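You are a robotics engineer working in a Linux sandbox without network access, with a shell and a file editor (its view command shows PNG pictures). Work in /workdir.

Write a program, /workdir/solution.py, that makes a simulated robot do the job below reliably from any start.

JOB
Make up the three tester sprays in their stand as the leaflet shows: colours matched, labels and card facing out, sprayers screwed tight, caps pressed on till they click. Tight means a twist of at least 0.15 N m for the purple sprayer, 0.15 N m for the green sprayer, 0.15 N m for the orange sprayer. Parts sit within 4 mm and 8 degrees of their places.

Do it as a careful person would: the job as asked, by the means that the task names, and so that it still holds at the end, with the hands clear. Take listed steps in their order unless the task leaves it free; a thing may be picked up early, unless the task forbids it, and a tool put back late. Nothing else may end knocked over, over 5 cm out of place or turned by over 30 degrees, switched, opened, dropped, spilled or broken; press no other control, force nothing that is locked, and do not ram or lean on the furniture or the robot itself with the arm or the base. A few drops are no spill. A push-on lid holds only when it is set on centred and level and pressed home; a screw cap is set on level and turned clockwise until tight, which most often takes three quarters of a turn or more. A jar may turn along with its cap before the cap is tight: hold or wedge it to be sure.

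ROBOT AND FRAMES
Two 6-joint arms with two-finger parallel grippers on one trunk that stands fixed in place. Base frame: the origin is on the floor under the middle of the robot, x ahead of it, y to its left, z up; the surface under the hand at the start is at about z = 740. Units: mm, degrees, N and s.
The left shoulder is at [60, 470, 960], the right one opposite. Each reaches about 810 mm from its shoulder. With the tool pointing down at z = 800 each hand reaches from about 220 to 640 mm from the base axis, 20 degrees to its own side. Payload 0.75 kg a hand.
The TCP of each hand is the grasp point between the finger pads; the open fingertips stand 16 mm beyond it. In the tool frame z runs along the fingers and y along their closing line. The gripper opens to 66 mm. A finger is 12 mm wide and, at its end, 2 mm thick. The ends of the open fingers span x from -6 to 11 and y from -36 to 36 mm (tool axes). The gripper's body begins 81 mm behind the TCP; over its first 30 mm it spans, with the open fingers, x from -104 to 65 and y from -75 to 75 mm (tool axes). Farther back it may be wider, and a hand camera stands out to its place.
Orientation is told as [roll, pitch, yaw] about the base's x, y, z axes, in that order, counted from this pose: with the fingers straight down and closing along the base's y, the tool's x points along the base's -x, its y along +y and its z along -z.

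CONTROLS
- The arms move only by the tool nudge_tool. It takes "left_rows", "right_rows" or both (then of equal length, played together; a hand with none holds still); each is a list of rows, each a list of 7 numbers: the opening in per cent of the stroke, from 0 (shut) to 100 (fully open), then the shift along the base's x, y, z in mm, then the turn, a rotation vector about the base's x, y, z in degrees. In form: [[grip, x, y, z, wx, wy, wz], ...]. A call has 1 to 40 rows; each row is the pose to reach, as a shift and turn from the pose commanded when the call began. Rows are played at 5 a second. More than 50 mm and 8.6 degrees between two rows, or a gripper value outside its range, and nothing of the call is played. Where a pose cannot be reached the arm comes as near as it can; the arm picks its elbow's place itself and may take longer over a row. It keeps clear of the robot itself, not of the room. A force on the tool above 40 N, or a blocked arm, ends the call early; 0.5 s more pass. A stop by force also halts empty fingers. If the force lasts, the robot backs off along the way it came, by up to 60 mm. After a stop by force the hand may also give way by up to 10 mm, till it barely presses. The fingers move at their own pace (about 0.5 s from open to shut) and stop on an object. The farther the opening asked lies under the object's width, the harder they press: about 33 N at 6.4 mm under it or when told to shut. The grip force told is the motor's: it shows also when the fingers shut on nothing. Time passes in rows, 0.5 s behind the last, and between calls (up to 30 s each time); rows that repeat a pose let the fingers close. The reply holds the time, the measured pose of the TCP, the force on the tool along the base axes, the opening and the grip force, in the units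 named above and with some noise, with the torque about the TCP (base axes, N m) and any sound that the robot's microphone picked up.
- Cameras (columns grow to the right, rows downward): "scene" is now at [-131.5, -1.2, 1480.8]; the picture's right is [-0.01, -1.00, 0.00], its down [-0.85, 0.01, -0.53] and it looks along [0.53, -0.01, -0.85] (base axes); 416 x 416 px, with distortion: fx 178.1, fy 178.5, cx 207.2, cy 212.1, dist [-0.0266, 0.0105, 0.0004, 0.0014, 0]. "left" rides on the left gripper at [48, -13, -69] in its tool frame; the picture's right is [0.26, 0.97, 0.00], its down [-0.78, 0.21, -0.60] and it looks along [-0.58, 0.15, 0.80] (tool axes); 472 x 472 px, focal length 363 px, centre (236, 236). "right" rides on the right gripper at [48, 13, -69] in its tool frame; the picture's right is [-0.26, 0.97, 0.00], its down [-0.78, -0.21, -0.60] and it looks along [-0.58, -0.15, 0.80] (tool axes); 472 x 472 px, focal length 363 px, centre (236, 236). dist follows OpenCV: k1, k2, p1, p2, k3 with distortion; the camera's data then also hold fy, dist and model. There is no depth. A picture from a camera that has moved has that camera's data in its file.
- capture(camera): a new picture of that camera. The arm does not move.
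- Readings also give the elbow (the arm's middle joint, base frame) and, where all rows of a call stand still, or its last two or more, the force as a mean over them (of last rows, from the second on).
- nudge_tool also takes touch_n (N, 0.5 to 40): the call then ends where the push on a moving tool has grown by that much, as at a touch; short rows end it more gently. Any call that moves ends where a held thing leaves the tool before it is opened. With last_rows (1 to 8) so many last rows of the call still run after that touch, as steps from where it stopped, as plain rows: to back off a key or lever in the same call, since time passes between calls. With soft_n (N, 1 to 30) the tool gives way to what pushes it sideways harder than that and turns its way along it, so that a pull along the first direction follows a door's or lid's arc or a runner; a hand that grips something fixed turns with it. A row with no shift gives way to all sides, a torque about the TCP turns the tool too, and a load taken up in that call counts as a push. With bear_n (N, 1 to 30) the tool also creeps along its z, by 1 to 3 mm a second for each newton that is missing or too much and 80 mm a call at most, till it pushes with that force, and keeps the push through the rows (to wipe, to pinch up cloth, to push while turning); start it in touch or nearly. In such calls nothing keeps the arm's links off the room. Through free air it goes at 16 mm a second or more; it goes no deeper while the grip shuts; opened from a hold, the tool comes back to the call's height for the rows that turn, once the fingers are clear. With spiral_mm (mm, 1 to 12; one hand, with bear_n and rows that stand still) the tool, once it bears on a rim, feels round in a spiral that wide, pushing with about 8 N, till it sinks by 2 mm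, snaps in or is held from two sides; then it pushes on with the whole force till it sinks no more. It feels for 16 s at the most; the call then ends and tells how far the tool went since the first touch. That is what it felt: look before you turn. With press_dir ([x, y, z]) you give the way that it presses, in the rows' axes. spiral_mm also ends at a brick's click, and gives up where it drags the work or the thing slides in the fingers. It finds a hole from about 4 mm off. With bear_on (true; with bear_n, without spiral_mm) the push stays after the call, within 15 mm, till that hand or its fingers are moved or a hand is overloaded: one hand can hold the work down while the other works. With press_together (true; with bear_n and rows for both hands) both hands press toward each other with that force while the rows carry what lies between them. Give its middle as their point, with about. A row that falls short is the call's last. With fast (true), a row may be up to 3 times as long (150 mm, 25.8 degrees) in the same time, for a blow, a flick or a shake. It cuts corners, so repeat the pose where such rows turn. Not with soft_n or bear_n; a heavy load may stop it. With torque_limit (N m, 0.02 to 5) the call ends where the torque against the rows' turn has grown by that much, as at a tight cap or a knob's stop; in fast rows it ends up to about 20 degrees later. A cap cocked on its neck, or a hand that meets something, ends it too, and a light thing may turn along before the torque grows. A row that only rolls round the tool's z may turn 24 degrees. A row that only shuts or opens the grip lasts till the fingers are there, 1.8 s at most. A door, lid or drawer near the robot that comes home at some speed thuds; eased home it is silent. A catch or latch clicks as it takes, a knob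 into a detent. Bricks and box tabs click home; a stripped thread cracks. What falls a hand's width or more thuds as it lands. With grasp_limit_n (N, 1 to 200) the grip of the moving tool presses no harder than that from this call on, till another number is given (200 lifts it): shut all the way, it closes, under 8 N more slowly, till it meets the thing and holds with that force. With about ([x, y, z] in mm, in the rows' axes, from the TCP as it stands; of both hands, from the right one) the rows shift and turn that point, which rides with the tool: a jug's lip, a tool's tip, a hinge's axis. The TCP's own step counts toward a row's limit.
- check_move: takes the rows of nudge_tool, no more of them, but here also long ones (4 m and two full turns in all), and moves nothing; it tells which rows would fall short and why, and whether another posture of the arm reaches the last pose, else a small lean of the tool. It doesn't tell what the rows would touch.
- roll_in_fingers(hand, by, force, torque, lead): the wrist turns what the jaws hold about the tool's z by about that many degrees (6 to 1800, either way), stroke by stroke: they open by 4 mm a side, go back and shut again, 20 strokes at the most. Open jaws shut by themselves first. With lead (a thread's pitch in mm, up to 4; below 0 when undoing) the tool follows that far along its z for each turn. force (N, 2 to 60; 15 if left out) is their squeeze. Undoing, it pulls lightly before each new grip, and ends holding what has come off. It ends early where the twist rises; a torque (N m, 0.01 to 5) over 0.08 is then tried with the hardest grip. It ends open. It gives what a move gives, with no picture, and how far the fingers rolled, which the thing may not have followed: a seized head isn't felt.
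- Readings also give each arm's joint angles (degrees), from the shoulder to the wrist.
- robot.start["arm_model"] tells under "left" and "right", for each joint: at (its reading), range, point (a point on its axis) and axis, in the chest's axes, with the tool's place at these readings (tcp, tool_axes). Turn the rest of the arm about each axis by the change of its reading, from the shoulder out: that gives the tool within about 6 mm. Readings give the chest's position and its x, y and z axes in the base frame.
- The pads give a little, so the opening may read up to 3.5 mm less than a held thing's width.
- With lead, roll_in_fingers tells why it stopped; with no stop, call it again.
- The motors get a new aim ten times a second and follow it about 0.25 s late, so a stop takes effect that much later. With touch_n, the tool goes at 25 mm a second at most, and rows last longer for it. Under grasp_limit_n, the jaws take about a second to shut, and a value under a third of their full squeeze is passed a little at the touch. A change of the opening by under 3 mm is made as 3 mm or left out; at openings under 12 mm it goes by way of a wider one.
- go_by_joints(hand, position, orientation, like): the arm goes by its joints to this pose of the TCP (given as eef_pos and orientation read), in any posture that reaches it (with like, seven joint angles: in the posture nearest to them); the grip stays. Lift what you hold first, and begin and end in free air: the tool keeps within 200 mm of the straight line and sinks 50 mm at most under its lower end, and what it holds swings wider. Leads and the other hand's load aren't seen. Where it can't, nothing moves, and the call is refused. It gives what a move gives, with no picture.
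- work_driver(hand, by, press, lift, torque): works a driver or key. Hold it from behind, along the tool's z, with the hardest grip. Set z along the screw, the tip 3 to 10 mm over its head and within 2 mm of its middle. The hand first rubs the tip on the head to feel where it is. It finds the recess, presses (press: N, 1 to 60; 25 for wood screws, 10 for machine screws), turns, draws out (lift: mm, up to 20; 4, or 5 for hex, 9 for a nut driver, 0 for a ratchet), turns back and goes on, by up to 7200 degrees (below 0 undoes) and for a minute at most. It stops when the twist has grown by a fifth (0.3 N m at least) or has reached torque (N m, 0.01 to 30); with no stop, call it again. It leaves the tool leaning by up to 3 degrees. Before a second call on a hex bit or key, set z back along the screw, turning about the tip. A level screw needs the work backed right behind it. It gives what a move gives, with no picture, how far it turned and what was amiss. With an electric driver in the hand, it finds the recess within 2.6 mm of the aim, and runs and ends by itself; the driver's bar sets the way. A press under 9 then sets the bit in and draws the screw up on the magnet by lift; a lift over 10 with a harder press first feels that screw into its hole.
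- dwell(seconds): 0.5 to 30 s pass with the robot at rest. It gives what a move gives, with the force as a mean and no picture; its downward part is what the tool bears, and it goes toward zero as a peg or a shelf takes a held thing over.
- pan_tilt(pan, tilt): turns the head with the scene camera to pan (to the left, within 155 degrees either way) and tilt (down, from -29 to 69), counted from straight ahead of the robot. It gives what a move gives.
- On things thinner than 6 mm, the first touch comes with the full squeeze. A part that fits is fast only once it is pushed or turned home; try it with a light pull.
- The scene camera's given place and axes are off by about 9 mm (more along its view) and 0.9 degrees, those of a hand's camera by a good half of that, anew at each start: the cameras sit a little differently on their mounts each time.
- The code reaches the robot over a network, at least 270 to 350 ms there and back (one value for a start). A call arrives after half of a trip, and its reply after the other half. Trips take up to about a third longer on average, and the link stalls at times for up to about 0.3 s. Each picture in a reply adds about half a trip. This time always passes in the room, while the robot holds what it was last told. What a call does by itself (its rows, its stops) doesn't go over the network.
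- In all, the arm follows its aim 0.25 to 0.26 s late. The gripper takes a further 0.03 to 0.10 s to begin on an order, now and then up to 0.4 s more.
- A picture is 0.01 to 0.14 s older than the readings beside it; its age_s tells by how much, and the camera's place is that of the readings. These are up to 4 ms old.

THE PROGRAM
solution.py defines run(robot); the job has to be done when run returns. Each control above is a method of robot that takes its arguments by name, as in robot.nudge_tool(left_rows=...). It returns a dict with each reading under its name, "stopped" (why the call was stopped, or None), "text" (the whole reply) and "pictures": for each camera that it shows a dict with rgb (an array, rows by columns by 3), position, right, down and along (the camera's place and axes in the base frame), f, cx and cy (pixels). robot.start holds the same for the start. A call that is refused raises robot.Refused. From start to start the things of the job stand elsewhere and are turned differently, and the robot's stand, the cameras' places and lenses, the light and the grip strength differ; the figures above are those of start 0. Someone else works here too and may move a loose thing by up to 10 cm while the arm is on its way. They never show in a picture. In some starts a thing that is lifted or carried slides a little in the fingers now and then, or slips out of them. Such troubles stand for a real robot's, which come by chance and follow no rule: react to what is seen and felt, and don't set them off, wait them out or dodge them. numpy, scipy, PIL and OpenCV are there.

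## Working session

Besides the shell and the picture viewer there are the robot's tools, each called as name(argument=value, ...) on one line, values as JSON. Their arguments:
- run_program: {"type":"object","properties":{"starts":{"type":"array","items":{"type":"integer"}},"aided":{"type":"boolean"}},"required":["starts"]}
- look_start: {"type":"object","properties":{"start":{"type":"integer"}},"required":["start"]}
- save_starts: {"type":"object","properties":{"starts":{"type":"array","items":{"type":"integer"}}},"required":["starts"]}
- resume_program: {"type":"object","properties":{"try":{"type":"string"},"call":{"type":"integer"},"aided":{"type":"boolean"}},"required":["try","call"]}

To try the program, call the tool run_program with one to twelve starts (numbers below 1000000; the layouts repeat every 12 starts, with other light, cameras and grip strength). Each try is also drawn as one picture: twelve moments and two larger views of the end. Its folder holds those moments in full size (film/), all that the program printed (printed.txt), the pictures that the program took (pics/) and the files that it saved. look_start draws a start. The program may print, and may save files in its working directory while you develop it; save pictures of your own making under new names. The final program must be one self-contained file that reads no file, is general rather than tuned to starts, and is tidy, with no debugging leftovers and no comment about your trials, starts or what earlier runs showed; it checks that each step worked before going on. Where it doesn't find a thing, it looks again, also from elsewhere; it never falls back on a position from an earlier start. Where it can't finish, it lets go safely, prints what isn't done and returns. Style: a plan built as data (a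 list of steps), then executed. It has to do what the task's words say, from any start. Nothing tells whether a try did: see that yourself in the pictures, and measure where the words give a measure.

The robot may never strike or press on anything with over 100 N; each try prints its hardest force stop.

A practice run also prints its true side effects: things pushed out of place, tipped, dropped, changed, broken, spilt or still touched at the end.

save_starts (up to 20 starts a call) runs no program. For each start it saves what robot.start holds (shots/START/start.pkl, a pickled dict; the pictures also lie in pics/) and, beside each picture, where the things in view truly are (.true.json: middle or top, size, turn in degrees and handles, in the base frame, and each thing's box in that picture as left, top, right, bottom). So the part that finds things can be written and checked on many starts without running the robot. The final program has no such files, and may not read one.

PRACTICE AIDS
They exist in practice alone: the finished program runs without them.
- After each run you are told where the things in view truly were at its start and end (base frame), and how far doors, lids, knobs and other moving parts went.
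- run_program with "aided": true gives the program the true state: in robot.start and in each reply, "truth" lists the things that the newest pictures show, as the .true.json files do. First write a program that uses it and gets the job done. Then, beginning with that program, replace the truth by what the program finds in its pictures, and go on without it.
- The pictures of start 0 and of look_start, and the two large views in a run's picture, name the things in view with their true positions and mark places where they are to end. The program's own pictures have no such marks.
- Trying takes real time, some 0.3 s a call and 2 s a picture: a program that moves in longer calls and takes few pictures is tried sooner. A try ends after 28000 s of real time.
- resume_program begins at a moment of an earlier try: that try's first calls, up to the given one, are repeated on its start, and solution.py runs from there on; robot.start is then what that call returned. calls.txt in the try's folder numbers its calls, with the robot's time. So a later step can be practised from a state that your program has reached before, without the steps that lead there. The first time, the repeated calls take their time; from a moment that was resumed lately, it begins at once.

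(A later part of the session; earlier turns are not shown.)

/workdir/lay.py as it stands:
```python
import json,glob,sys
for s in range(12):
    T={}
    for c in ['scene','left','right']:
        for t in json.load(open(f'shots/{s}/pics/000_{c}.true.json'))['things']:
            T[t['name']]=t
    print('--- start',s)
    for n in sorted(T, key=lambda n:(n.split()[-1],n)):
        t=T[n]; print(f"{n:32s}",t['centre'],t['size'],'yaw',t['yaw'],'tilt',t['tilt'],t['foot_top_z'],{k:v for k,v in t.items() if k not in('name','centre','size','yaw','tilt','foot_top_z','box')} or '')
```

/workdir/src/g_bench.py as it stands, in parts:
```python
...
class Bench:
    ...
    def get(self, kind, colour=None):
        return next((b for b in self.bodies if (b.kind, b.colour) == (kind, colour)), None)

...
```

```bash
cd /workdir
python3 - <<'P'
import pickle,glob
for f in sorted(glob.glob('runs/0*/log.pkl'))[5:]:
    D=pickle.load(open(f,'rb'));L=D['log'] if isinstance(D,dict) else D
    print(f,[(i,e[2]['heard']) for i,e in enumerate(L) if 'heard' in e[2]],[(i,e[2]['stopped']) for i,e in enumerate(L) if e[2].get('stopped')])
P
cat dev/tplan.py dev/hard.py; python3 lay.py | cut -c1-600
```

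```text
runs/007_start17/log.pkl [] []
runs/007_start21/log.pkl [] []
runs/008_start24/log.pkl [] []
runs/009_start24/log.pkl [] []
runs/010_start24/log.pkl [] [(64, 'stopped in row 5 (left hand): the held thing left the tool; the commanded pose is now the measured one')]
runs/010_start26/log.pkl [] []
runs/011_start24/log.pkl [] []
runs/011_start36/log.pkl [] []
runs/012_start24/log.pkl [] []
runs/013_start24/log.pkl [] []
runs/014_start24/log.pkl [(54, 'snap'), (110, 'snap')] []
runs/015_start24/log.pkl [] []
t0=__import__('time').time()
exec(open('/workdir/dev/ld.py').read());print('load %.1f'%(time.time()-t0),{k:(g.poses.shape,np.isfinite(g.costs).sum()) for k,g in GRASPS.items()})
STAND={3:(500,-110),4:(500,-60),10:(500,-60),11:(500,-160),8:(500,-210)}
GOALZ={'bottle':4,'cartridge':4+92-36.2,'sprayer':4+78,'cap':4+78+23.5}
def world(s):
    S=pose([*STAND.get(s,(550,-60)),740]);C=Clutter.__new__(Clutter);C.field=np.full(Clutter.SIZE,200.)
    if os.path.exists(f'/tmp/w_{s}.pkl'):
        x,cloud,B,Ts,C.field=pickle.load(open(f'/tmp/w_{s}.pkl','rb'));B=[Body(*b) for b in B];S=B[0].T
        TR={NAMES[n]:t_ for n,t_ in truth(s).items() if n in NAMES}
        B=[end_for_end(b) if b.kind=='cap' and b.axis[2]<0 else b for b in B if b.kind!='bottle']+[Body('bottle',c,truepose(TR['bottle',c])) for c in range(3)]
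    else: B=[Body('stand',None,S),Body('foot',None,S@pose([-100,0,0])),Body('low rack',None,S@pose([0,-190,0])),Body('high rack',None,S@pose([0,-265,0])),Body('card',None,S@pose([-100,0,5]))]
    for n,t in truth(s).items():
        if n in NAMES and not any((b.kind,b.colour)==NAMES[n] for b in B): B.append(Body(*NAMES[n],truepose(t)))
    cells=C.LOW+10*np.indices(C.SIZE).reshape(3,-1).T;d=np.maximum(np.maximum(S[1,3]+392-cells[:,1],cells[:,2]-900),S[0,3]-115-cells[:,0]);C.field=np.minimum(C.field,d.reshape(C.SIZE))
    return S,Planner(Calibration(),B,C)
if __name__=='__main__':
  for s in map(int,sys.argv[1:]):
    S,P=world(s);out=[];t=time.time()
    for b in P.bodies:
        if b.kind=='sprayer' and (abs(carry(inv(S),b.core)[:2])<[40,110]).all():
            r=P.route(b,None);out.append(f'away {b} {r[0]:.1f} {r[1][0]}{angle(r[2][:3,2],-UP):.0f}>{r[5][:3,3].round()}');b.T=r[5]
    for kind in('bottle','cartridge','sprayer','cap','card'):
        for c in (range(3) if kind!='card' else [None]):
            b=[b for b in P.bodies if (b.kind,b.colour)==(kind,c)]
            goal=S@pose([0,POCKET_YS[c],GOALZ[kind]] if c is not None else [SLOT_X,0,83])
            if not b: P.bodies.append(Body(kind,c,goal));continue
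            b=b[0];txt=f'{kind[:4]}{c}'
            for k in range(4):
                cost,h,g0,g1,w,T,tight=P.route(b,goal)
                if not np.isfinite(cost): txt+=f' NONE{b.core.round()}{b.axis.round(1)} {P.grasp_costs(b,b.T,False,[b]).min((1,2))} {P.grasp_costs(b,b.T,False,None).min((1,2))}';break
                txt+=f' {cost:.0f}{h[0]}{angle(g0[:3,2],-UP):.0f}';b.T=T
                if T is goal:break
                txt+='R' if tight else '>'
            b.T=goal;out.append(txt)
    print(s,'%.0fs'%(time.time()-t),' | '.join(out),flush=True)
_n=__name__;__name__='x';exec(open('/workdir/dev/tplan.py').read())
SEC={'bottle':[((80,89),22)],'cartridge':[((38,42),21.2)],'cap':[((10,22),25.5)],'sprayer':[((3,21),30.8),((-52,-8),3.6),((33,41),14)]}
rng=np.random.default_rng(0)
for a in sys.argv[1:]:
    s,kind,c=a.split(',');s=int(s);c=int(c);S,P=world(s);b=[b for b in P.bodies if (b.kind,b.colour)==(kind,c)][0]
    if s in(6,8): P.clutter.field[:]=200;P.bodies+=[Body('prod',None,pose([S[0,3]+x,S[1,3]+420,740]),(lambda sh:(sh.cylinder(28,(0,120)),sh.cylinder(14,(0,148)),sh)[2])(Shape())) for x in(-85,-5,75,155)]
    for (lo,hi),w in SEC[kind]:
      for gm in(0,20):
        res=[]
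        for h in HANDS:
            X=np.c_[rng.uniform(-180,180,(20000,2)),rng.uniform(lo,hi,20000),rng.uniform(-gm,gm,20000)];sig=np.array([6,6,2,4.])
            for it in range(5):
                T=b.T@pose(X[:,2:3]*UP,rz(X[:,0])@ry(180-X[:,1])@rx(X[:,3]))@pose(4*UP-PAD)
                ok=(T[:,2,2]<0)&(leeway(inverse(h,T))>2)&(leeway(inverse(h,shifted(T,25*UP)))>2);X,T=X[ok][:1500],T[ok][:1500]
                if not len(X):break
                r=P.room(T,hand_balls(w+6),[b],14);k=np.argsort(-r)[:20];best=(r[k[0]],X[k[0]],angle(T[k[0],:3,2],-UP),T[k[0]])
                X=np.r_[X[k],(X[k]+sig*rng.normal(size=(20,20,4))).reshape(-1,4)];X[:,2]=X[:,2].clip(lo,hi);X[:,3]=X[:,3].clip(-gm,gm);sig*=.7
            else:
                bl=hand_balls(w+6);rr=[P.room(best[3],x[None],[b],14) for x in bl];res.append(f'{h} room {best[0]:.1f} {best[1].round()} tilt {best[2]:.0f} ball {bl[np.argmin(rr)].round()}')
        print(a,'w',w,'roll',gm,res,flush=True)
--- start 0
lavender tester bottle           [491.0, 128.0, 786.0] [41.0, 41.0, 92.0] yaw -134.0 tilt 0 [740.0, 832.0] 
lime tester bottle               [613.0, 231.0, 786.0] [41.0, 41.0, 92.0] yaw 11.0 tilt 0 [740.0, 832.0] 
sandal tester bottle             [399.0, 222.0, 786.0] [41.0, 41.0, 92.0] yaw 84.0 tilt 0 [740.0, 832.0] 
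trial bathroom cleaner bottle    [545.0, 360.0, 813.0] [49.0, 35.0, 146.0] yaw 80.0 tilt 0 [740.0, 886.0] 
trial floor cleaner bottle       [465.0, 360.0, 813.0] [56.0, 34.0, 146.0] yaw -55.0 tilt 0 [740.0, 886.0] 
green spray cap                  [332.0, 37.0, 752.0] [26.0, 26.0, 25.0] yaw 60.0 tilt 0 [740.0, 765.0] 
orange spray cap                 [311.0, -34.0, 752.0] [26.0, 26.0, 25.0] yaw -178.0 tilt 0 [740.0, 765.0] 
purple spray cap                 [428.0, 46.0, 752.0] [26.0, 26.0, 25.0] yaw -85.0 tilt 0 [740.0, 765.0] 
tester card                      [449.0, -60.0, 772.0] [100.0, 1.0, 55.0] yaw -90.0 tilt 2 [745.0, 800.0] 
green scent cartridge            [434.0, -247.0, 762.0] [22.0, 21.0, 44.0] yaw 145.0 tilt 0 [740.0, 784.0] 
orange scent cartridge           [649.0, 50.0, 762.0] [22.0, 21.0, 44.0] yaw -148.0 tilt 0 [740.0, 784.0] 
purple scent cartridge           [634.0, -178.0, 762.0] [22.0, 21.0, 44.0] yaw -17.0 tilt 0 [740.0, 784.0] 
green sprayer                    [507.0, -419.0, 756.0] [31.0, 31.0, 101.0] yaw 109.0 tilt 90 [740.0, 771.0] 
orange sprayer                   [481.0, -164.0, 756.0] [31.0, 31.0, 101.0] yaw -145.0 tilt 90 [740.0, 771.0] 
purple sprayer                   [381.0, -147.0, 756.0] [31.0, 31.0, 101.0] yaw -90.0 tilt 90 [740.0, 771.0] 
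--- start 1
lavender tester bottle           [610.0, 178.0, 786.0] [41.0, 41.0, 92.0] yaw -99.0 tilt 0 [740.0, 832.0] 
lime tester bottle               [452.0, 224.0, 786.0] [41.0, 41.0, 92.0] yaw -125.0 tilt 0 [740.0, 832.0] 
sandal tester bottle             [529.0, 141.0, 786.0] [41.0, 41.0, 92.0] yaw -134.0 tilt 0 [740.0, 832.0] 
trial floor cleaner bottle       [465.0, 360.0, 813.0] [56.0, 34.0, 146.0] yaw -55.0 tilt 0 [740.0, 886.0] 
green spray cap                  [685.0, 229.0, 752.0] [26.0, 26.0, 25.0] yaw -114.0 tilt 0 [740.0, 765.0] 
orange spray cap                 [444.0, -204.0, 752.0] [26.0, 26.0, 25.0] yaw -27.0 tilt 0 [740.0, 765.0] 
purple spray cap                 [455.0, -150.0, 752.0] [26.0, 26.0, 25.0] yaw 111.0 tilt 0 [740.0, 765.0] 
tester card                      [449.0, -60.0, 772.0] [100.0, 1.0, 55.0] yaw -90.0 tilt 2 [745.0, 800.0] 
green scent cartridge            [332.0, -119.0, 762.0] [22.0, 21.0, 44.0] yaw -30.0 tilt 0 [740.0, 784.0] 
orange scent cartridge           [611.0, -398.0, 762.0] [22.0, 21.0, 44.0] yaw 72.0 tilt 0 [740.0, 784.0] 
purple scent cartridge           [389.0, 5.0, 762.0] [22.0, 21.0, 44.0] yaw 111.0 tilt 0 [740.0, 784.0] 
green sprayer                    [498.0, -386.0, 756.0] [31.0, 31.0, 101.0] yaw 143.0 tilt 90 [740.0, 771.0] 
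orange sprayer                   [564.0, -76.0, 783.0] [31.0, 31.0, 101.0] yaw 83.0 tilt 130 [735.0, 831.0] 
purple sprayer                   [641.0, -269.0, 756.0] [31.0, 31.0, 101.0] yaw 26.0 tilt 90 [740.0, 771.0] 
--- start 2
lavender tester bottle           [520.0, 157.0, 786.0] [41.0, 41.0, 92.0] yaw 71.0 tilt 0 [740.0, 832.0] 
lime tester bottle               [604.0, 134.0, 786.0] [41.0, 41.0, 92.0] yaw 86.0 tilt 0 [740.0, 832.0] 
sandal tester bottle             [417.0, 142.0, 786.0] [41.0, 41.0, 92.0] yaw 108.0 tilt 0 [740.0, 832.0] 
trial bathroom cleaner bottle    [545.0, 360.0, 813.0] [49.0, 35.0, 146.0] yaw 80.0 tilt 0 [740.0, 886.0] 
trial floor cleaner bottle       [465.0, 360.0, 813.0] [56.0, 34.0, 146.0] yaw -55.0 tilt 0 [740.0, 886.0] 
trial toilet cleaner bottle      [630.0, 356.0, 815.0] [64.0, 36.0, 150.0] yaw -115.0 tilt 0 [740.0, 890.0] 
green spray cap                  [493.0, 57.0, 752.0] [26.0, 26.0, 25.0] yaw 172.0 tilt 0 [740.0, 765.0] 
orange spray cap                 [372.0, 45.0, 752.0] [26.0, 26.0, 25.0] yaw -164.0 tilt 0 [740.0, 765.0] 
purple spray cap                 [360.0, -40.0, 752.0] [26.0, 26.0, 25.0] yaw 103.0 tilt 0 [740.0, 765.0] 
tester card                      [449.0, -60.0, 772.0] [100.0, 1.0, 55.0] yaw -90.0 tilt 2 [745.0, 800.0] 
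green scent cartridge            [656.0, -155.0, 762.0] [22.0, 21.0, 44.0] yaw 81.0 tilt 0 [740.0, 784.0] 
orange scent cartridge           [509.0, -390.0, 762.0] [22.0, 21.0, 44.0] yaw -168.0 tilt 0 [740.0, 784.0] 
purple scent cartridge           [404.0, -148.0, 762.0] [22.0, 21.0, 44.0] yaw 154.0 tilt 0 [740.0, 784.0] 
green sprayer                    [674.0, -352.0, 756.0] [31.0, 31.0, 101.0] yaw -125.0 tilt 90 [740.0, 771.0] 
orange sprayer                   [359.0, -95.0, 756.0] [31.0, 31.0, 101.0] yaw 179.0 tilt 90 [740.0, 771.0] 
purple sprayer                   [478.0, -201.0, 756.0] [31.0, 31.0, 101.0] yaw 147.0 tilt 90 [740.0, 771.0] 
--- start 3
lavender tester bottle           [304.0, -175.0, 786.0] [41.0, 41.0, 92.0] yaw -141.0 tilt 0 [740.0, 832.0] 
lime tester bottle               [603.0, 7.0, 786.0] [41.0, 41.0, 92.0] yaw 102.0 tilt 0 [740.0, 832.0] 
sandal tester bottle             [326.0, -46.0, 786.0] [41.0, 41.0, 92.0] yaw 67.0 tilt 0 [740.0, 832.0] 
trial bathroom cleaner bottle    [495.0, 310.0, 813.0] [49.0, 35.0, 146.0] yaw 80.0 tilt 0 [740.0, 886.0] 
trial floor cleaner bottle       [415.0, 310.0, 813.0] [56.0, 34.0, 146.0] yaw -55.0 tilt 0 [740.0, 886.0] 
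trial toilet cleaner bottle      [580.0, 306.0, 815.0] [64.0, 36.0, 150.0] yaw -115.0 tilt 0 [740.0, 890.0] 
green spray cap                  [405.0, 25.0, 752.0] [26.0, 26.0, 25.0] yaw 118.0 tilt 0 [740.0, 765.0] 
orange spray cap                 [395.0, 112.0, 752.0] [26.0, 26.0, 25.0] yaw 129.0 tilt 0 [740.0, 765.0] 
purple spray cap                 [579.0, 101.0, 752.0] [26.0, 26.0, 25.0] yaw 89.0 tilt 0 [740.0, 765.0] 
tester card                      [399.0, -110.0, 772.0] [100.0, 1.0, 55.0] yaw -90.0 tilt 2 [745.0, 800.0] 
green scent cartridge            [620.0, -270.0, 762.0] [22.0, 21.0, 44.0] yaw -64.0 tilt 0 [740.0, 784.0] 
orange scent cartridge           [301.0, -273.0, 762.0] [22.0, 21.0, 44.0] yaw -111.0 tilt 0 [740.0, 784.0] 
purple scent cartridge           [488.0, 48.0, 762.0] [22.0, 21.0, 44.0] yaw -64.0 tilt 0 [740.0, 784.0] 
green sprayer                    [666.0, -175.0, 776.0] [31.0, 31.0, 101.0] yaw 136.0 tilt 129 [728.0, 825.0] 
orange sprayer                   [601.0, -142.0, 756.0] [31.0, 31.0, 101.0] yaw 153.0 tilt 90 [736.0, 775.0] 
purple sprayer                   [416.0, -231.0, 756.0] [31.0, 31.0, 101.0] yaw -16.0 tilt 90 [740.0, 771.0] 
--- start 4
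lavender tester bottle           [473.0, 133.0, 786.0] [41.0, 41.0, 92.0] yaw -168.0 tilt 0 [740.0, 832.0] 
lime tester bottle               [694.0, 225.0, 786.0] [41.0, 41.0, 92.0] yaw -108.0 tilt 0 [740.0, 832.0] 
sandal tester bottle             [581.0, 72.0, 786.0] [41.0, 41.0, 92.0] yaw 106.0 tilt 0 [740.0, 832.0] 
trial bathroom cleaner bottle    [495.0, 360.0, 813.0] [49.0, 35.0, 146.0] yaw 80.0 tilt 0 [740.0, 886.0] 
trial floor cleaner bottle       [415.0, 360.0, 813.0] [56.0, 34.0, 146.0] yaw -55.0 tilt 0 [740.0, 886.0] 
trial toilet cleaner bottle      [580.0, 356.0, 815.0] [64.0, 36.0, 150.0] yaw -115.0 tilt 0 [740.0, 890.0] 
green spray cap                  [461.0, 225.0, 752.0] [26.0, 26.0, 25.0] yaw 156.0 tilt 0 [740.0, 765.0] 
orange spray cap                 [514.0, 242.0, 752.0] [26.0, 26.0, 25.0] yaw 163.0 tilt 0 [740.0, 765.0] 
purple spray cap                 [326.0, 43.0, 752.0] [26.0, 26.0, 25.0] yaw -103.0 tilt 0 [740.0, 765.0] 
tester card                      [399.0, -60.0, 772.0] [100.0, 1.0, 55.0] yaw -90.0 tilt 2 [745.0, 800.0] 
green scent cartridge            [600.0, -317.0, 762.0] [22.0, 21.0, 44.0] yaw 22.0 tilt 0 [740.0, 784.0] 
orange scent cartridge           [572.0, -197.0, 749.0] [22.0, 21.0, 44.0] yaw -97.0 tilt 85 [733.0, 766.0] 
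purple scent cartridge           [319.0, -49.0, 762.0] [22.0, 21.0, 44.0] yaw -128.0 tilt 0 [740.0, 784.0] 
green sprayer                    [518.0, -206.0, 760.0] [31.0, 31.0, 101.0] yaw -37.0 tilt 98 [732.0, 787.0] 
orange sprayer                   [484.0, -23.0, 781.0] [31.0, 31.0, 101.0] yaw 90.0 tilt 90 [761.0, 801.0] 
purple sprayer                   [399.0, -155.0, 756.0] [31.0, 31.0, 101.0] yaw -2.0 tilt 90 [740.0, 771.0] 
--- start 5
lavender tester bottle           [360.0, -48.0, 786.0] [41.0, 41.0, 92.0] yaw 97.0 tilt 0 [740.0, 832.0] 
lime tester bottle               [683.0, 261.0, 786.0] [41.0, 41.0, 92.0] yaw -129.0 tilt 0 [740.0, 832.0] 
sandal tester bottle             [512.0, 101.0, 786.0] [41.0, 41.0, 92.0] yaw -86.0 tilt 0 [740.0, 832.0] 
trial bathroom cleaner bottle    [545.0, 360.0, 813.0] [49.0, 35.0, 146.0] yaw 80.0 tilt 0 [740.0, 886.0] 
trial floor cleaner bottle       [465.0, 360.0, 813.0] [56.0, 34.0, 146.0] yaw -55.0 tilt 0 [740.0, 886.0] 
green spray cap                  [482.0, 229.0, 752.0] [26.0, 26.0, 25.0] yaw 112.0 tilt 0 [740.0, 765.0] 
orange spray cap                 [459.0, 128.0, 752.0] [26.0, 26.0, 25.0] yaw -179.0 tilt 0 [740.0, 765.0] 
purple spray cap                 [545.0, 186.0, 752.0] [26.0, 26.0, 25.0] yaw 142.0 tilt 0 [740.0, 765.0] 
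tester card                      [449.0, -60.0, 772.0] [100.0, 1.0, 55.0] yaw -90.0 tilt 2 [745.0, 800.0] 
green scent cartridge            [580.0, -204.0, 749.0] [22.0, 21.0, 44.0] yaw 166.0 tilt 85 [733.0, 766.0] 
orange scent cartridge           [612.0, 92.0, 762.0] [22.0, 21.0, 44.0] yaw -60.0 tilt 0 [740.0, 784.0] 
purple scent cartridge           [450.0, -151.0, 762.0] [22.0, 21.0, 44.0] yaw 91.0 tilt 0 [740.0, 784.0] 
green sprayer                    [586.0, -352.0, 793.0] [31.0, 31.0, 101.0] yaw 170.0 tilt 4 [741.0, 845.0] 
orange sprayer                   [381.0, -333.0, 756.0] [31.0, 31.0, 101.0] yaw -56.0 tilt 90 [740.0, 771.0] 
purple sprayer                   [354.0, -219.0, 756.0] [31.0, 31.0, 101.0] yaw 32.0 tilt 90 [740.0, 771.0] 
--- start 6
lavender tester bottle           [381.0, 191.0, 786.0] [41.0, 41.0, 92.0] yaw 25.0 tilt 0 [740.0, 832.0] 
lime tester bottle               [762.0, 279.0, 786.0] [41.0, 41.0, 92.0] yaw 96.0 tilt 0 [740.0, 832.0] 
sandal tester bottle             [530.0, 173.0, 786.0] [41.0, 41.0, 92.0] yaw -146.0 tilt 0 [740.0, 832.0] 
trial bathroom cleaner bottle    [545.0, 360.0, 813.0] [49.0, 35.0, 146.0] yaw 80.0 tilt 0 [740.0, 886.0] 
trial floor cleaner bottle       [465.0, 360.0, 813.0] [56.0, 34.0, 146.0] yaw -55.0 tilt 0 [740.0, 886.0] 
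trial toilet cleaner bottle      [630.0, 356.0, 815.0] [64.0, 36.0, 150.0] yaw -115.0 tilt 0 [740.0, 890.0] 
green spray cap                  [353.0, -99.0, 752.0] [26.0, 26.0, 25.0] yaw -156.0 tilt 0 [740.0, 765.0] 
orange spray cap                 [478.0, 258.0, 752.0] [26.0, 26.0, 25.0] yaw 7.0 tilt 0 [740.0, 765.0] 
purple spray cap                 [424.0, 72.0, 752.0] [26.0, 26.0, 25.0] yaw 37.0 tilt 0 [740.0, 765.0] 
tester card                      [449.0, -60.0, 772.0] [100.0, 1.0, 55.0] yaw -90.0 tilt 2 [745.0, 800.0] 
green scent cartridge            [498.0, -126.0, 762.0] [22.0, 21.0, 44.0] yaw 38.0 tilt 0 [740.0, 784.0] 
orange scent cartridge           [416.0, -163.0, 762.0] [22.0, 21.0, 44.0] yaw 42.0 tilt 0 [740.0, 784.0] 
purple scent cartridge           [585.0, -221.0, 762.0] [22.0, 21.0, 44.0] yaw 88.0 tilt 0 [740.0, 784.0] 
green sprayer                    [408.0, -320.0, 756.0] [31.0, 31.0, 101.0] yaw -102.0 tilt 90 [740.0, 771.0] 
orange sprayer                   [348.0, -41.0, 756.0] [31.0, 31.0, 101.0] yaw -8.0 tilt 90 [740.0, 771.0] 
purple sprayer                   [650.0, -117.0, 756.0] [31.0, 31.0, 101.0] yaw -90.0 tilt 90 [740.0, 771.0] 
--- start 7
lavender tester bottle           [369.0, 46.0, 786.0] [41.0, 41.0, 92.0] yaw -32.0 tilt 0 [740.0, 832.0] 
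lime tester bottle               [639.0, -9.0, 786.0] [41.0, 41.0, 92.0] yaw 17.0 tilt 0 [740.0, 832.0] 
sandal tester bottle             [528.0, 124.0, 786.0] [41.0, 41.0, 92.0] yaw -5.0 tilt 0 [740.0, 832.0] 
trial bathroom cleaner bottle    [545.0, 360.0, 813.0] [49.0, 35.0, 146.0] yaw 80.0 tilt 0 [740.0, 886.0] 
trial floor cleaner bottle       [465.0, 360.0, 813.0] [56.0, 34.0, 146.0] yaw -55.0 tilt 0 [740.0, 886.0] 
green spray cap                  [498.0, -157.0, 752.0] [26.0, 26.0, 25.0] yaw 163.0 tilt 0 [740.0, 765.0] 
orange spray cap                 [658.0, 222.0, 752.0] [26.0, 26.0, 25.0] yaw 68.0 tilt 0 [740.0, 765.0] 
purple spray cap                 [508.0, 260.0, 752.0] [26.0, 26.0, 25.0] yaw 11.0 tilt 0 [740.0, 765.0] 
tester card                      [449.0, -60.0, 772.0] [100.0, 1.0, 55.0] yaw -90.0 tilt 2 [745.0, 800.0] 
green scent cartridge            [476.0, -400.0, 762.0] [22.0, 21.0, 44.0] yaw -148.0 tilt 0 [740.0, 784.0] 
orange scent cartridge           [659.0, -439.0, 762.0] [22.0, 21.0, 44.0] yaw -54.0 tilt 0 [740.0, 784.0] 
purple scent cartridge           [394.0, -192.0, 762.0] [22.0, 21.0, 44.0] yaw 143.0 tilt 0 [740.0, 784.0] 
green sprayer                    [306.0, -221.0, 756.0] [31.0, 31.0, 101.0] yaw -42.0 tilt 90 [740.0, 771.0] 
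orange sprayer                   [442.0, -301.0, 756.0] [31.0, 31.0, 101.0] yaw -78.0 tilt 90 [740.0, 771.0] 
purple sprayer                   [391.0, -367.0, 756.0] [31.0, 31.0, 101.0] yaw 91.0 tilt 90 [740.0, 771.0] 
--- start 8
lavender tester bottle           [444.0, 36.0, 786.0] [41.0, 41.0, 92.0] yaw 50.0 tilt 0 [740.0, 832.0] 
lime tester bottle               [677.0, 45.0, 786.0] [41.0, 41.0, 92.0] yaw -15.0 tilt 0 [740.0, 832.0] 
sandal tester bottle             [562.0, 97.0, 786.0] [41.0, 41.0, 92.0] yaw -100.0 tilt 0 [740.0, 832.0] 
trial disinfectant bottle        [410.0, 745.0, 806.0] [45.0, 45.0, 132.0] yaw 40.0 tilt 0 [740.0, 872.0] 
green spray cap                  [359.0, -104.0, 752.0] [26.0, 26.0, 25.0] yaw 67.0 tilt 0 [740.0, 765.0] 
orange spray cap                 [291.0, -150.0, 752.0] [26.0, 26.0, 25.0] yaw 0.0 tilt 0 [740.0, 765.0] 
purple spray cap                 [278.0, -222.0, 752.0] [26.0, 26.0, 25.0] yaw -167.0 tilt 0 [740.0, 765.0] 
tester card                      [399.0, -210.0, 772.0] [100.0, 1.0, 55.0] yaw -90.0 tilt 2 [745.0, 800.0] 
trial bathroom cleaner price card [402.0, 526.0, 770.0] [78.0, 1.0, 51.0] yaw -90.0 tilt 2 [745.0, 796.0] 
trial disinfectant price card    [404.0, 618.0, 770.0] [78.0, 1.0, 51.0] yaw -90.0 tilt 2 [745.0, 796.0] 
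green scent cartridge            [386.0, -333.0, 762.0] [22.0, 21.0, 44.0] yaw 26.0 tilt 0 [740.0, 784.0] 
orange scent cartridge           [444.0, -255.0, 762.0] [22.0, 21.0, 44.0] yaw 127.0 tilt 0 [740.0, 784.0] 
purple scent cartridge           [595.0, -115.0, 762.0] [22.0, 21.0, 44.0] yaw 96.0 tilt 0 [740.0, 784.0] 
green sprayer                    [582.0, -330.0, 756.0] [31.0, 31.0, 101.0] yaw -18.0 tilt 90 [740.0, 771.0] 
orange sprayer                   [478.0, -351.0, 756.0] [31.0, 31.0, 101.0] yaw -28.0 tilt 90 [740.0, 771.0] 
purple sprayer                   [590.0, -373.0, 756.0] [31.0, 31.0, 101.0] yaw -13.0 tilt 90 [740.0, 771.0] 
--- start 9
lavender tester bottle           [321.0, 213.0, 786.0] [41.0, 41.0, 92.0] yaw 33.0 tilt 0 [740.0, 832.0] 
lime tester bottle               [624.0, 130.0, 786.0] [41.0, 41.0, 92.0] yaw 51.0 tilt 0 [740.0, 832.0] 
sandal tester bottle             [347.0, 46.0, 786.0] [41.0, 41.0, 92.0] yaw 126.0 tilt 0 [740.0, 832.0] 
trial bathroom cleaner bottle    [545.0, 360.0, 813.0] [49.0, 35.0, 146.0] yaw 80.0 tilt 0 [740.0, 886.0] 
trial floor cleaner bottle       [465.0, 360.0, 813.0] [56.0, 34.0, 146.0] yaw -55.0 tilt 0 [740.0, 886.0] 
trial toilet cleaner bottle      [630.0, 356.0, 815.0] [64.0, 36.0, 150.0] yaw -115.0 tilt 0 [740.0, 890.0] 
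green spray cap                  [511.0, 132.0, 752.0] [26.0, 26.0, 25.0] yaw -11.0 tilt 0 [740.0, 765.0] 
orange spray cap                 [448.0, 52.0, 752.0] [26.0, 26.0, 25.0] yaw -131.0 tilt 0 [740.0, 765.0] 
purple spray cap                 [518.0, 187.0, 752.0] [26.0, 26.0, 25.0] yaw -179.0 tilt 0 [740.0, 765.0] 
tester card                      [449.0, -60.0, 772.0] [100.0, 1.0, 55.0] yaw -90.0 tilt 2 [745.0, 800.0] 
green scent cartridge            [489.0, -122.0, 762.0] [22.0, 21.0, 44.0] yaw -174.0 tilt 0 [740.0, 784.0] 
orange scent cartridge           [401.0, -280.0, 762.0] [22.0, 21.0, 44.0] yaw 113.0 tilt 0 [740.0, 784.0] 
purple scent cartridge           [526.0, -186.0, 749.0] [22.0, 21.0, 44.0] yaw 96.0 tilt 85 [734.0, 764.0] 
green sprayer                    [408.0, -145.0, 756.0] [31.0, 31.0, 101.0] yaw 67.0 tilt 90 [740.0, 771.0] 
orange sprayer                   [677.0, -332.0, 756.0] [31.0, 31.0, 101.0] yaw -147.0 tilt 90 [740.0, 771.0] 
purple sprayer                   [642.0, -176.0, 756.0] [31.0, 31.0, 101.0] yaw -68.0 tilt 90 [740.0, 771.0] 
--- start 10
lavender tester bottle           [517.0, 216.0, 786.0] [41.0, 41.0, 92.0] yaw -34.0 tilt 0 [740.0, 832.0] 
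lime tester bottle               [506.0, 123.0, 786.0] [41.0, 41.0, 92.0] yaw 4.0 tilt 0 [740.0, 832.0] 
sandal tester bottle             [327.0, 126.0, 786.0] [41.0, 41.0, 92.0] yaw -37.0 tilt 0 [740.0, 832.0] 
trial bathroom cleaner bottle    [495.0, 360.0, 813.0] [49.0, 35.0, 146.0] yaw 80.0 tilt 0 [740.0, 886.0] 
trial floor cleaner bottle       [415.0, 360.0, 813.0] [56.0, 34.0, 146.0] yaw -55.0 tilt 0 [740.0, 886.0] 
trial toilet cleaner bottle      [580.0, 356.0, 815.0] [64.0, 36.0, 150.0] yaw -115.0 tilt 0 [740.0, 890.0] 
green spray cap                  [342.0, 16.0, 752.0] [26.0, 26.0, 25.0] yaw -104.0 tilt 0 [740.0, 765.0] 
orange spray cap                 [391.0, 211.0, 752.0] [26.0, 26.0, 25.0] yaw -177.0 tilt 0 [740.0, 765.0] 
purple spray cap                 [439.0, -114.0, 752.0] [26.0, 26.0, 25.0] yaw 145.0 tilt 0 [740.0, 765.0] 
tester card                      [399.0, -60.0, 772.0] [100.0, 1.0, 55.0] yaw -90.0 tilt 2 [745.0, 800.0] 
green scent cartridge            [426.0, -418.0, 762.0] [22.0, 21.0, 44.0] yaw 90.0 tilt 0 [740.0, 784.0] 
orange scent cartridge           [476.0, -374.0, 762.0] [22.0, 21.0, 44.0] yaw -113.0 tilt 0 [740.0, 784.0] 
purple scent cartridge           [588.0, -397.0, 762.0] [22.0, 21.0, 44.0] yaw -92.0 tilt 0 [740.0, 784.0] 
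green sprayer                    [391.0, -268.0, 756.0] [31.0, 31.0, 101.0] yaw -79.0 tilt 90 [740.0, 771.0] 
orange sprayer                   [304.0, -180.0, 756.0] [31.0, 31.0, 101.0] yaw -178.0 tilt 90 [740.0, 771.0] 
purple sprayer                   [486.0, -194.0, 756.0] [31.0, 31.0, 101.0] yaw 175.0 tilt 90 [740.0, 771.0] 
--- start 11
lavender tester bottle           [501.0, 169.0, 786.0] [41.0, 41.0, 92.0] yaw -169.0 tilt 0 [740.0, 832.0] 
lime tester bottle               [544.0, 102.0, 786.0] [41.0, 41.0, 92.0] yaw -78.0 tilt 0 [740.0, 832.0] 
sandal tester bottle             [362.0, 68.0, 786.0] [41.0, 41.0, 92.0] yaw -142.0 tilt 0 [740.0, 832.0] 
trial bathroom cleaner bottle    [495.0, 260.0, 813.0] [49.0, 35.0, 146.0] yaw 80.0 tilt 0 [740.0, 886.0] 
trial disinfectant bottle        [665.0, 260.0, 806.0] [45.0, 45.0, 132.0] yaw -160.0 tilt 0 [740.0, 872.0] 
trial floor cleaner bottle       [415.0, 260.0, 813.0] [56.0, 34.0, 146.0] yaw -55.0 tilt 0 [740.0, 886.0] 
trial toilet cleaner bottle      [580.0, 256.0, 815.0] [64.0, 36.0, 150.0] yaw -115.0 tilt 0 [740.0, 890.0] 
orange spray cap                 [612.0, 142.0, 752.0] [26.0, 26.0, 25.0] yaw -108.0 tilt 0 [740.0, 765.0] 
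purple spray cap                 [553.0, 3.0, 752.0] [26.0, 26.0, 25.0] yaw -148.0 tilt 0 [740.0, 765.0] 
tester card                      [399.0, -160.0, 772.0] [100.0, 1.0, 55.0] yaw -90.0 tilt 2 [745.0, 800.0] 
trial toilet cleaner price card  [402.0, 392.0, 770.0] [78.0, 1.0, 51.0] yaw -90.0 tilt 2 [745.0, 796.0] 
green scent cartridge            [368.0, -270.0, 762.0] [22.0, 21.0, 44.0] yaw -115.0 tilt 0 [740.0, 784.0] 
purple scent cartridge           [613.0, -364.0, 762.0] [22.0, 21.0, 44.0] yaw 170.0 tilt 0 [740.0, 784.0] 
green sprayer                    [515.0, -316.0, 759.0] [31.0, 31.0, 101.0] yaw -112.0 tilt 97 [735.0, 783.0] 
orange sprayer                   [280.0, -175.0, 756.0] [31.0, 31.0, 101.0] yaw 78.0 tilt 90 [740.0, 771.0] 
purple sprayer                   [482.0, -547.0, 756.0] [31.0, 31.0, 101.0] yaw 0.0 tilt 90 [740.0, 771.0] 
```

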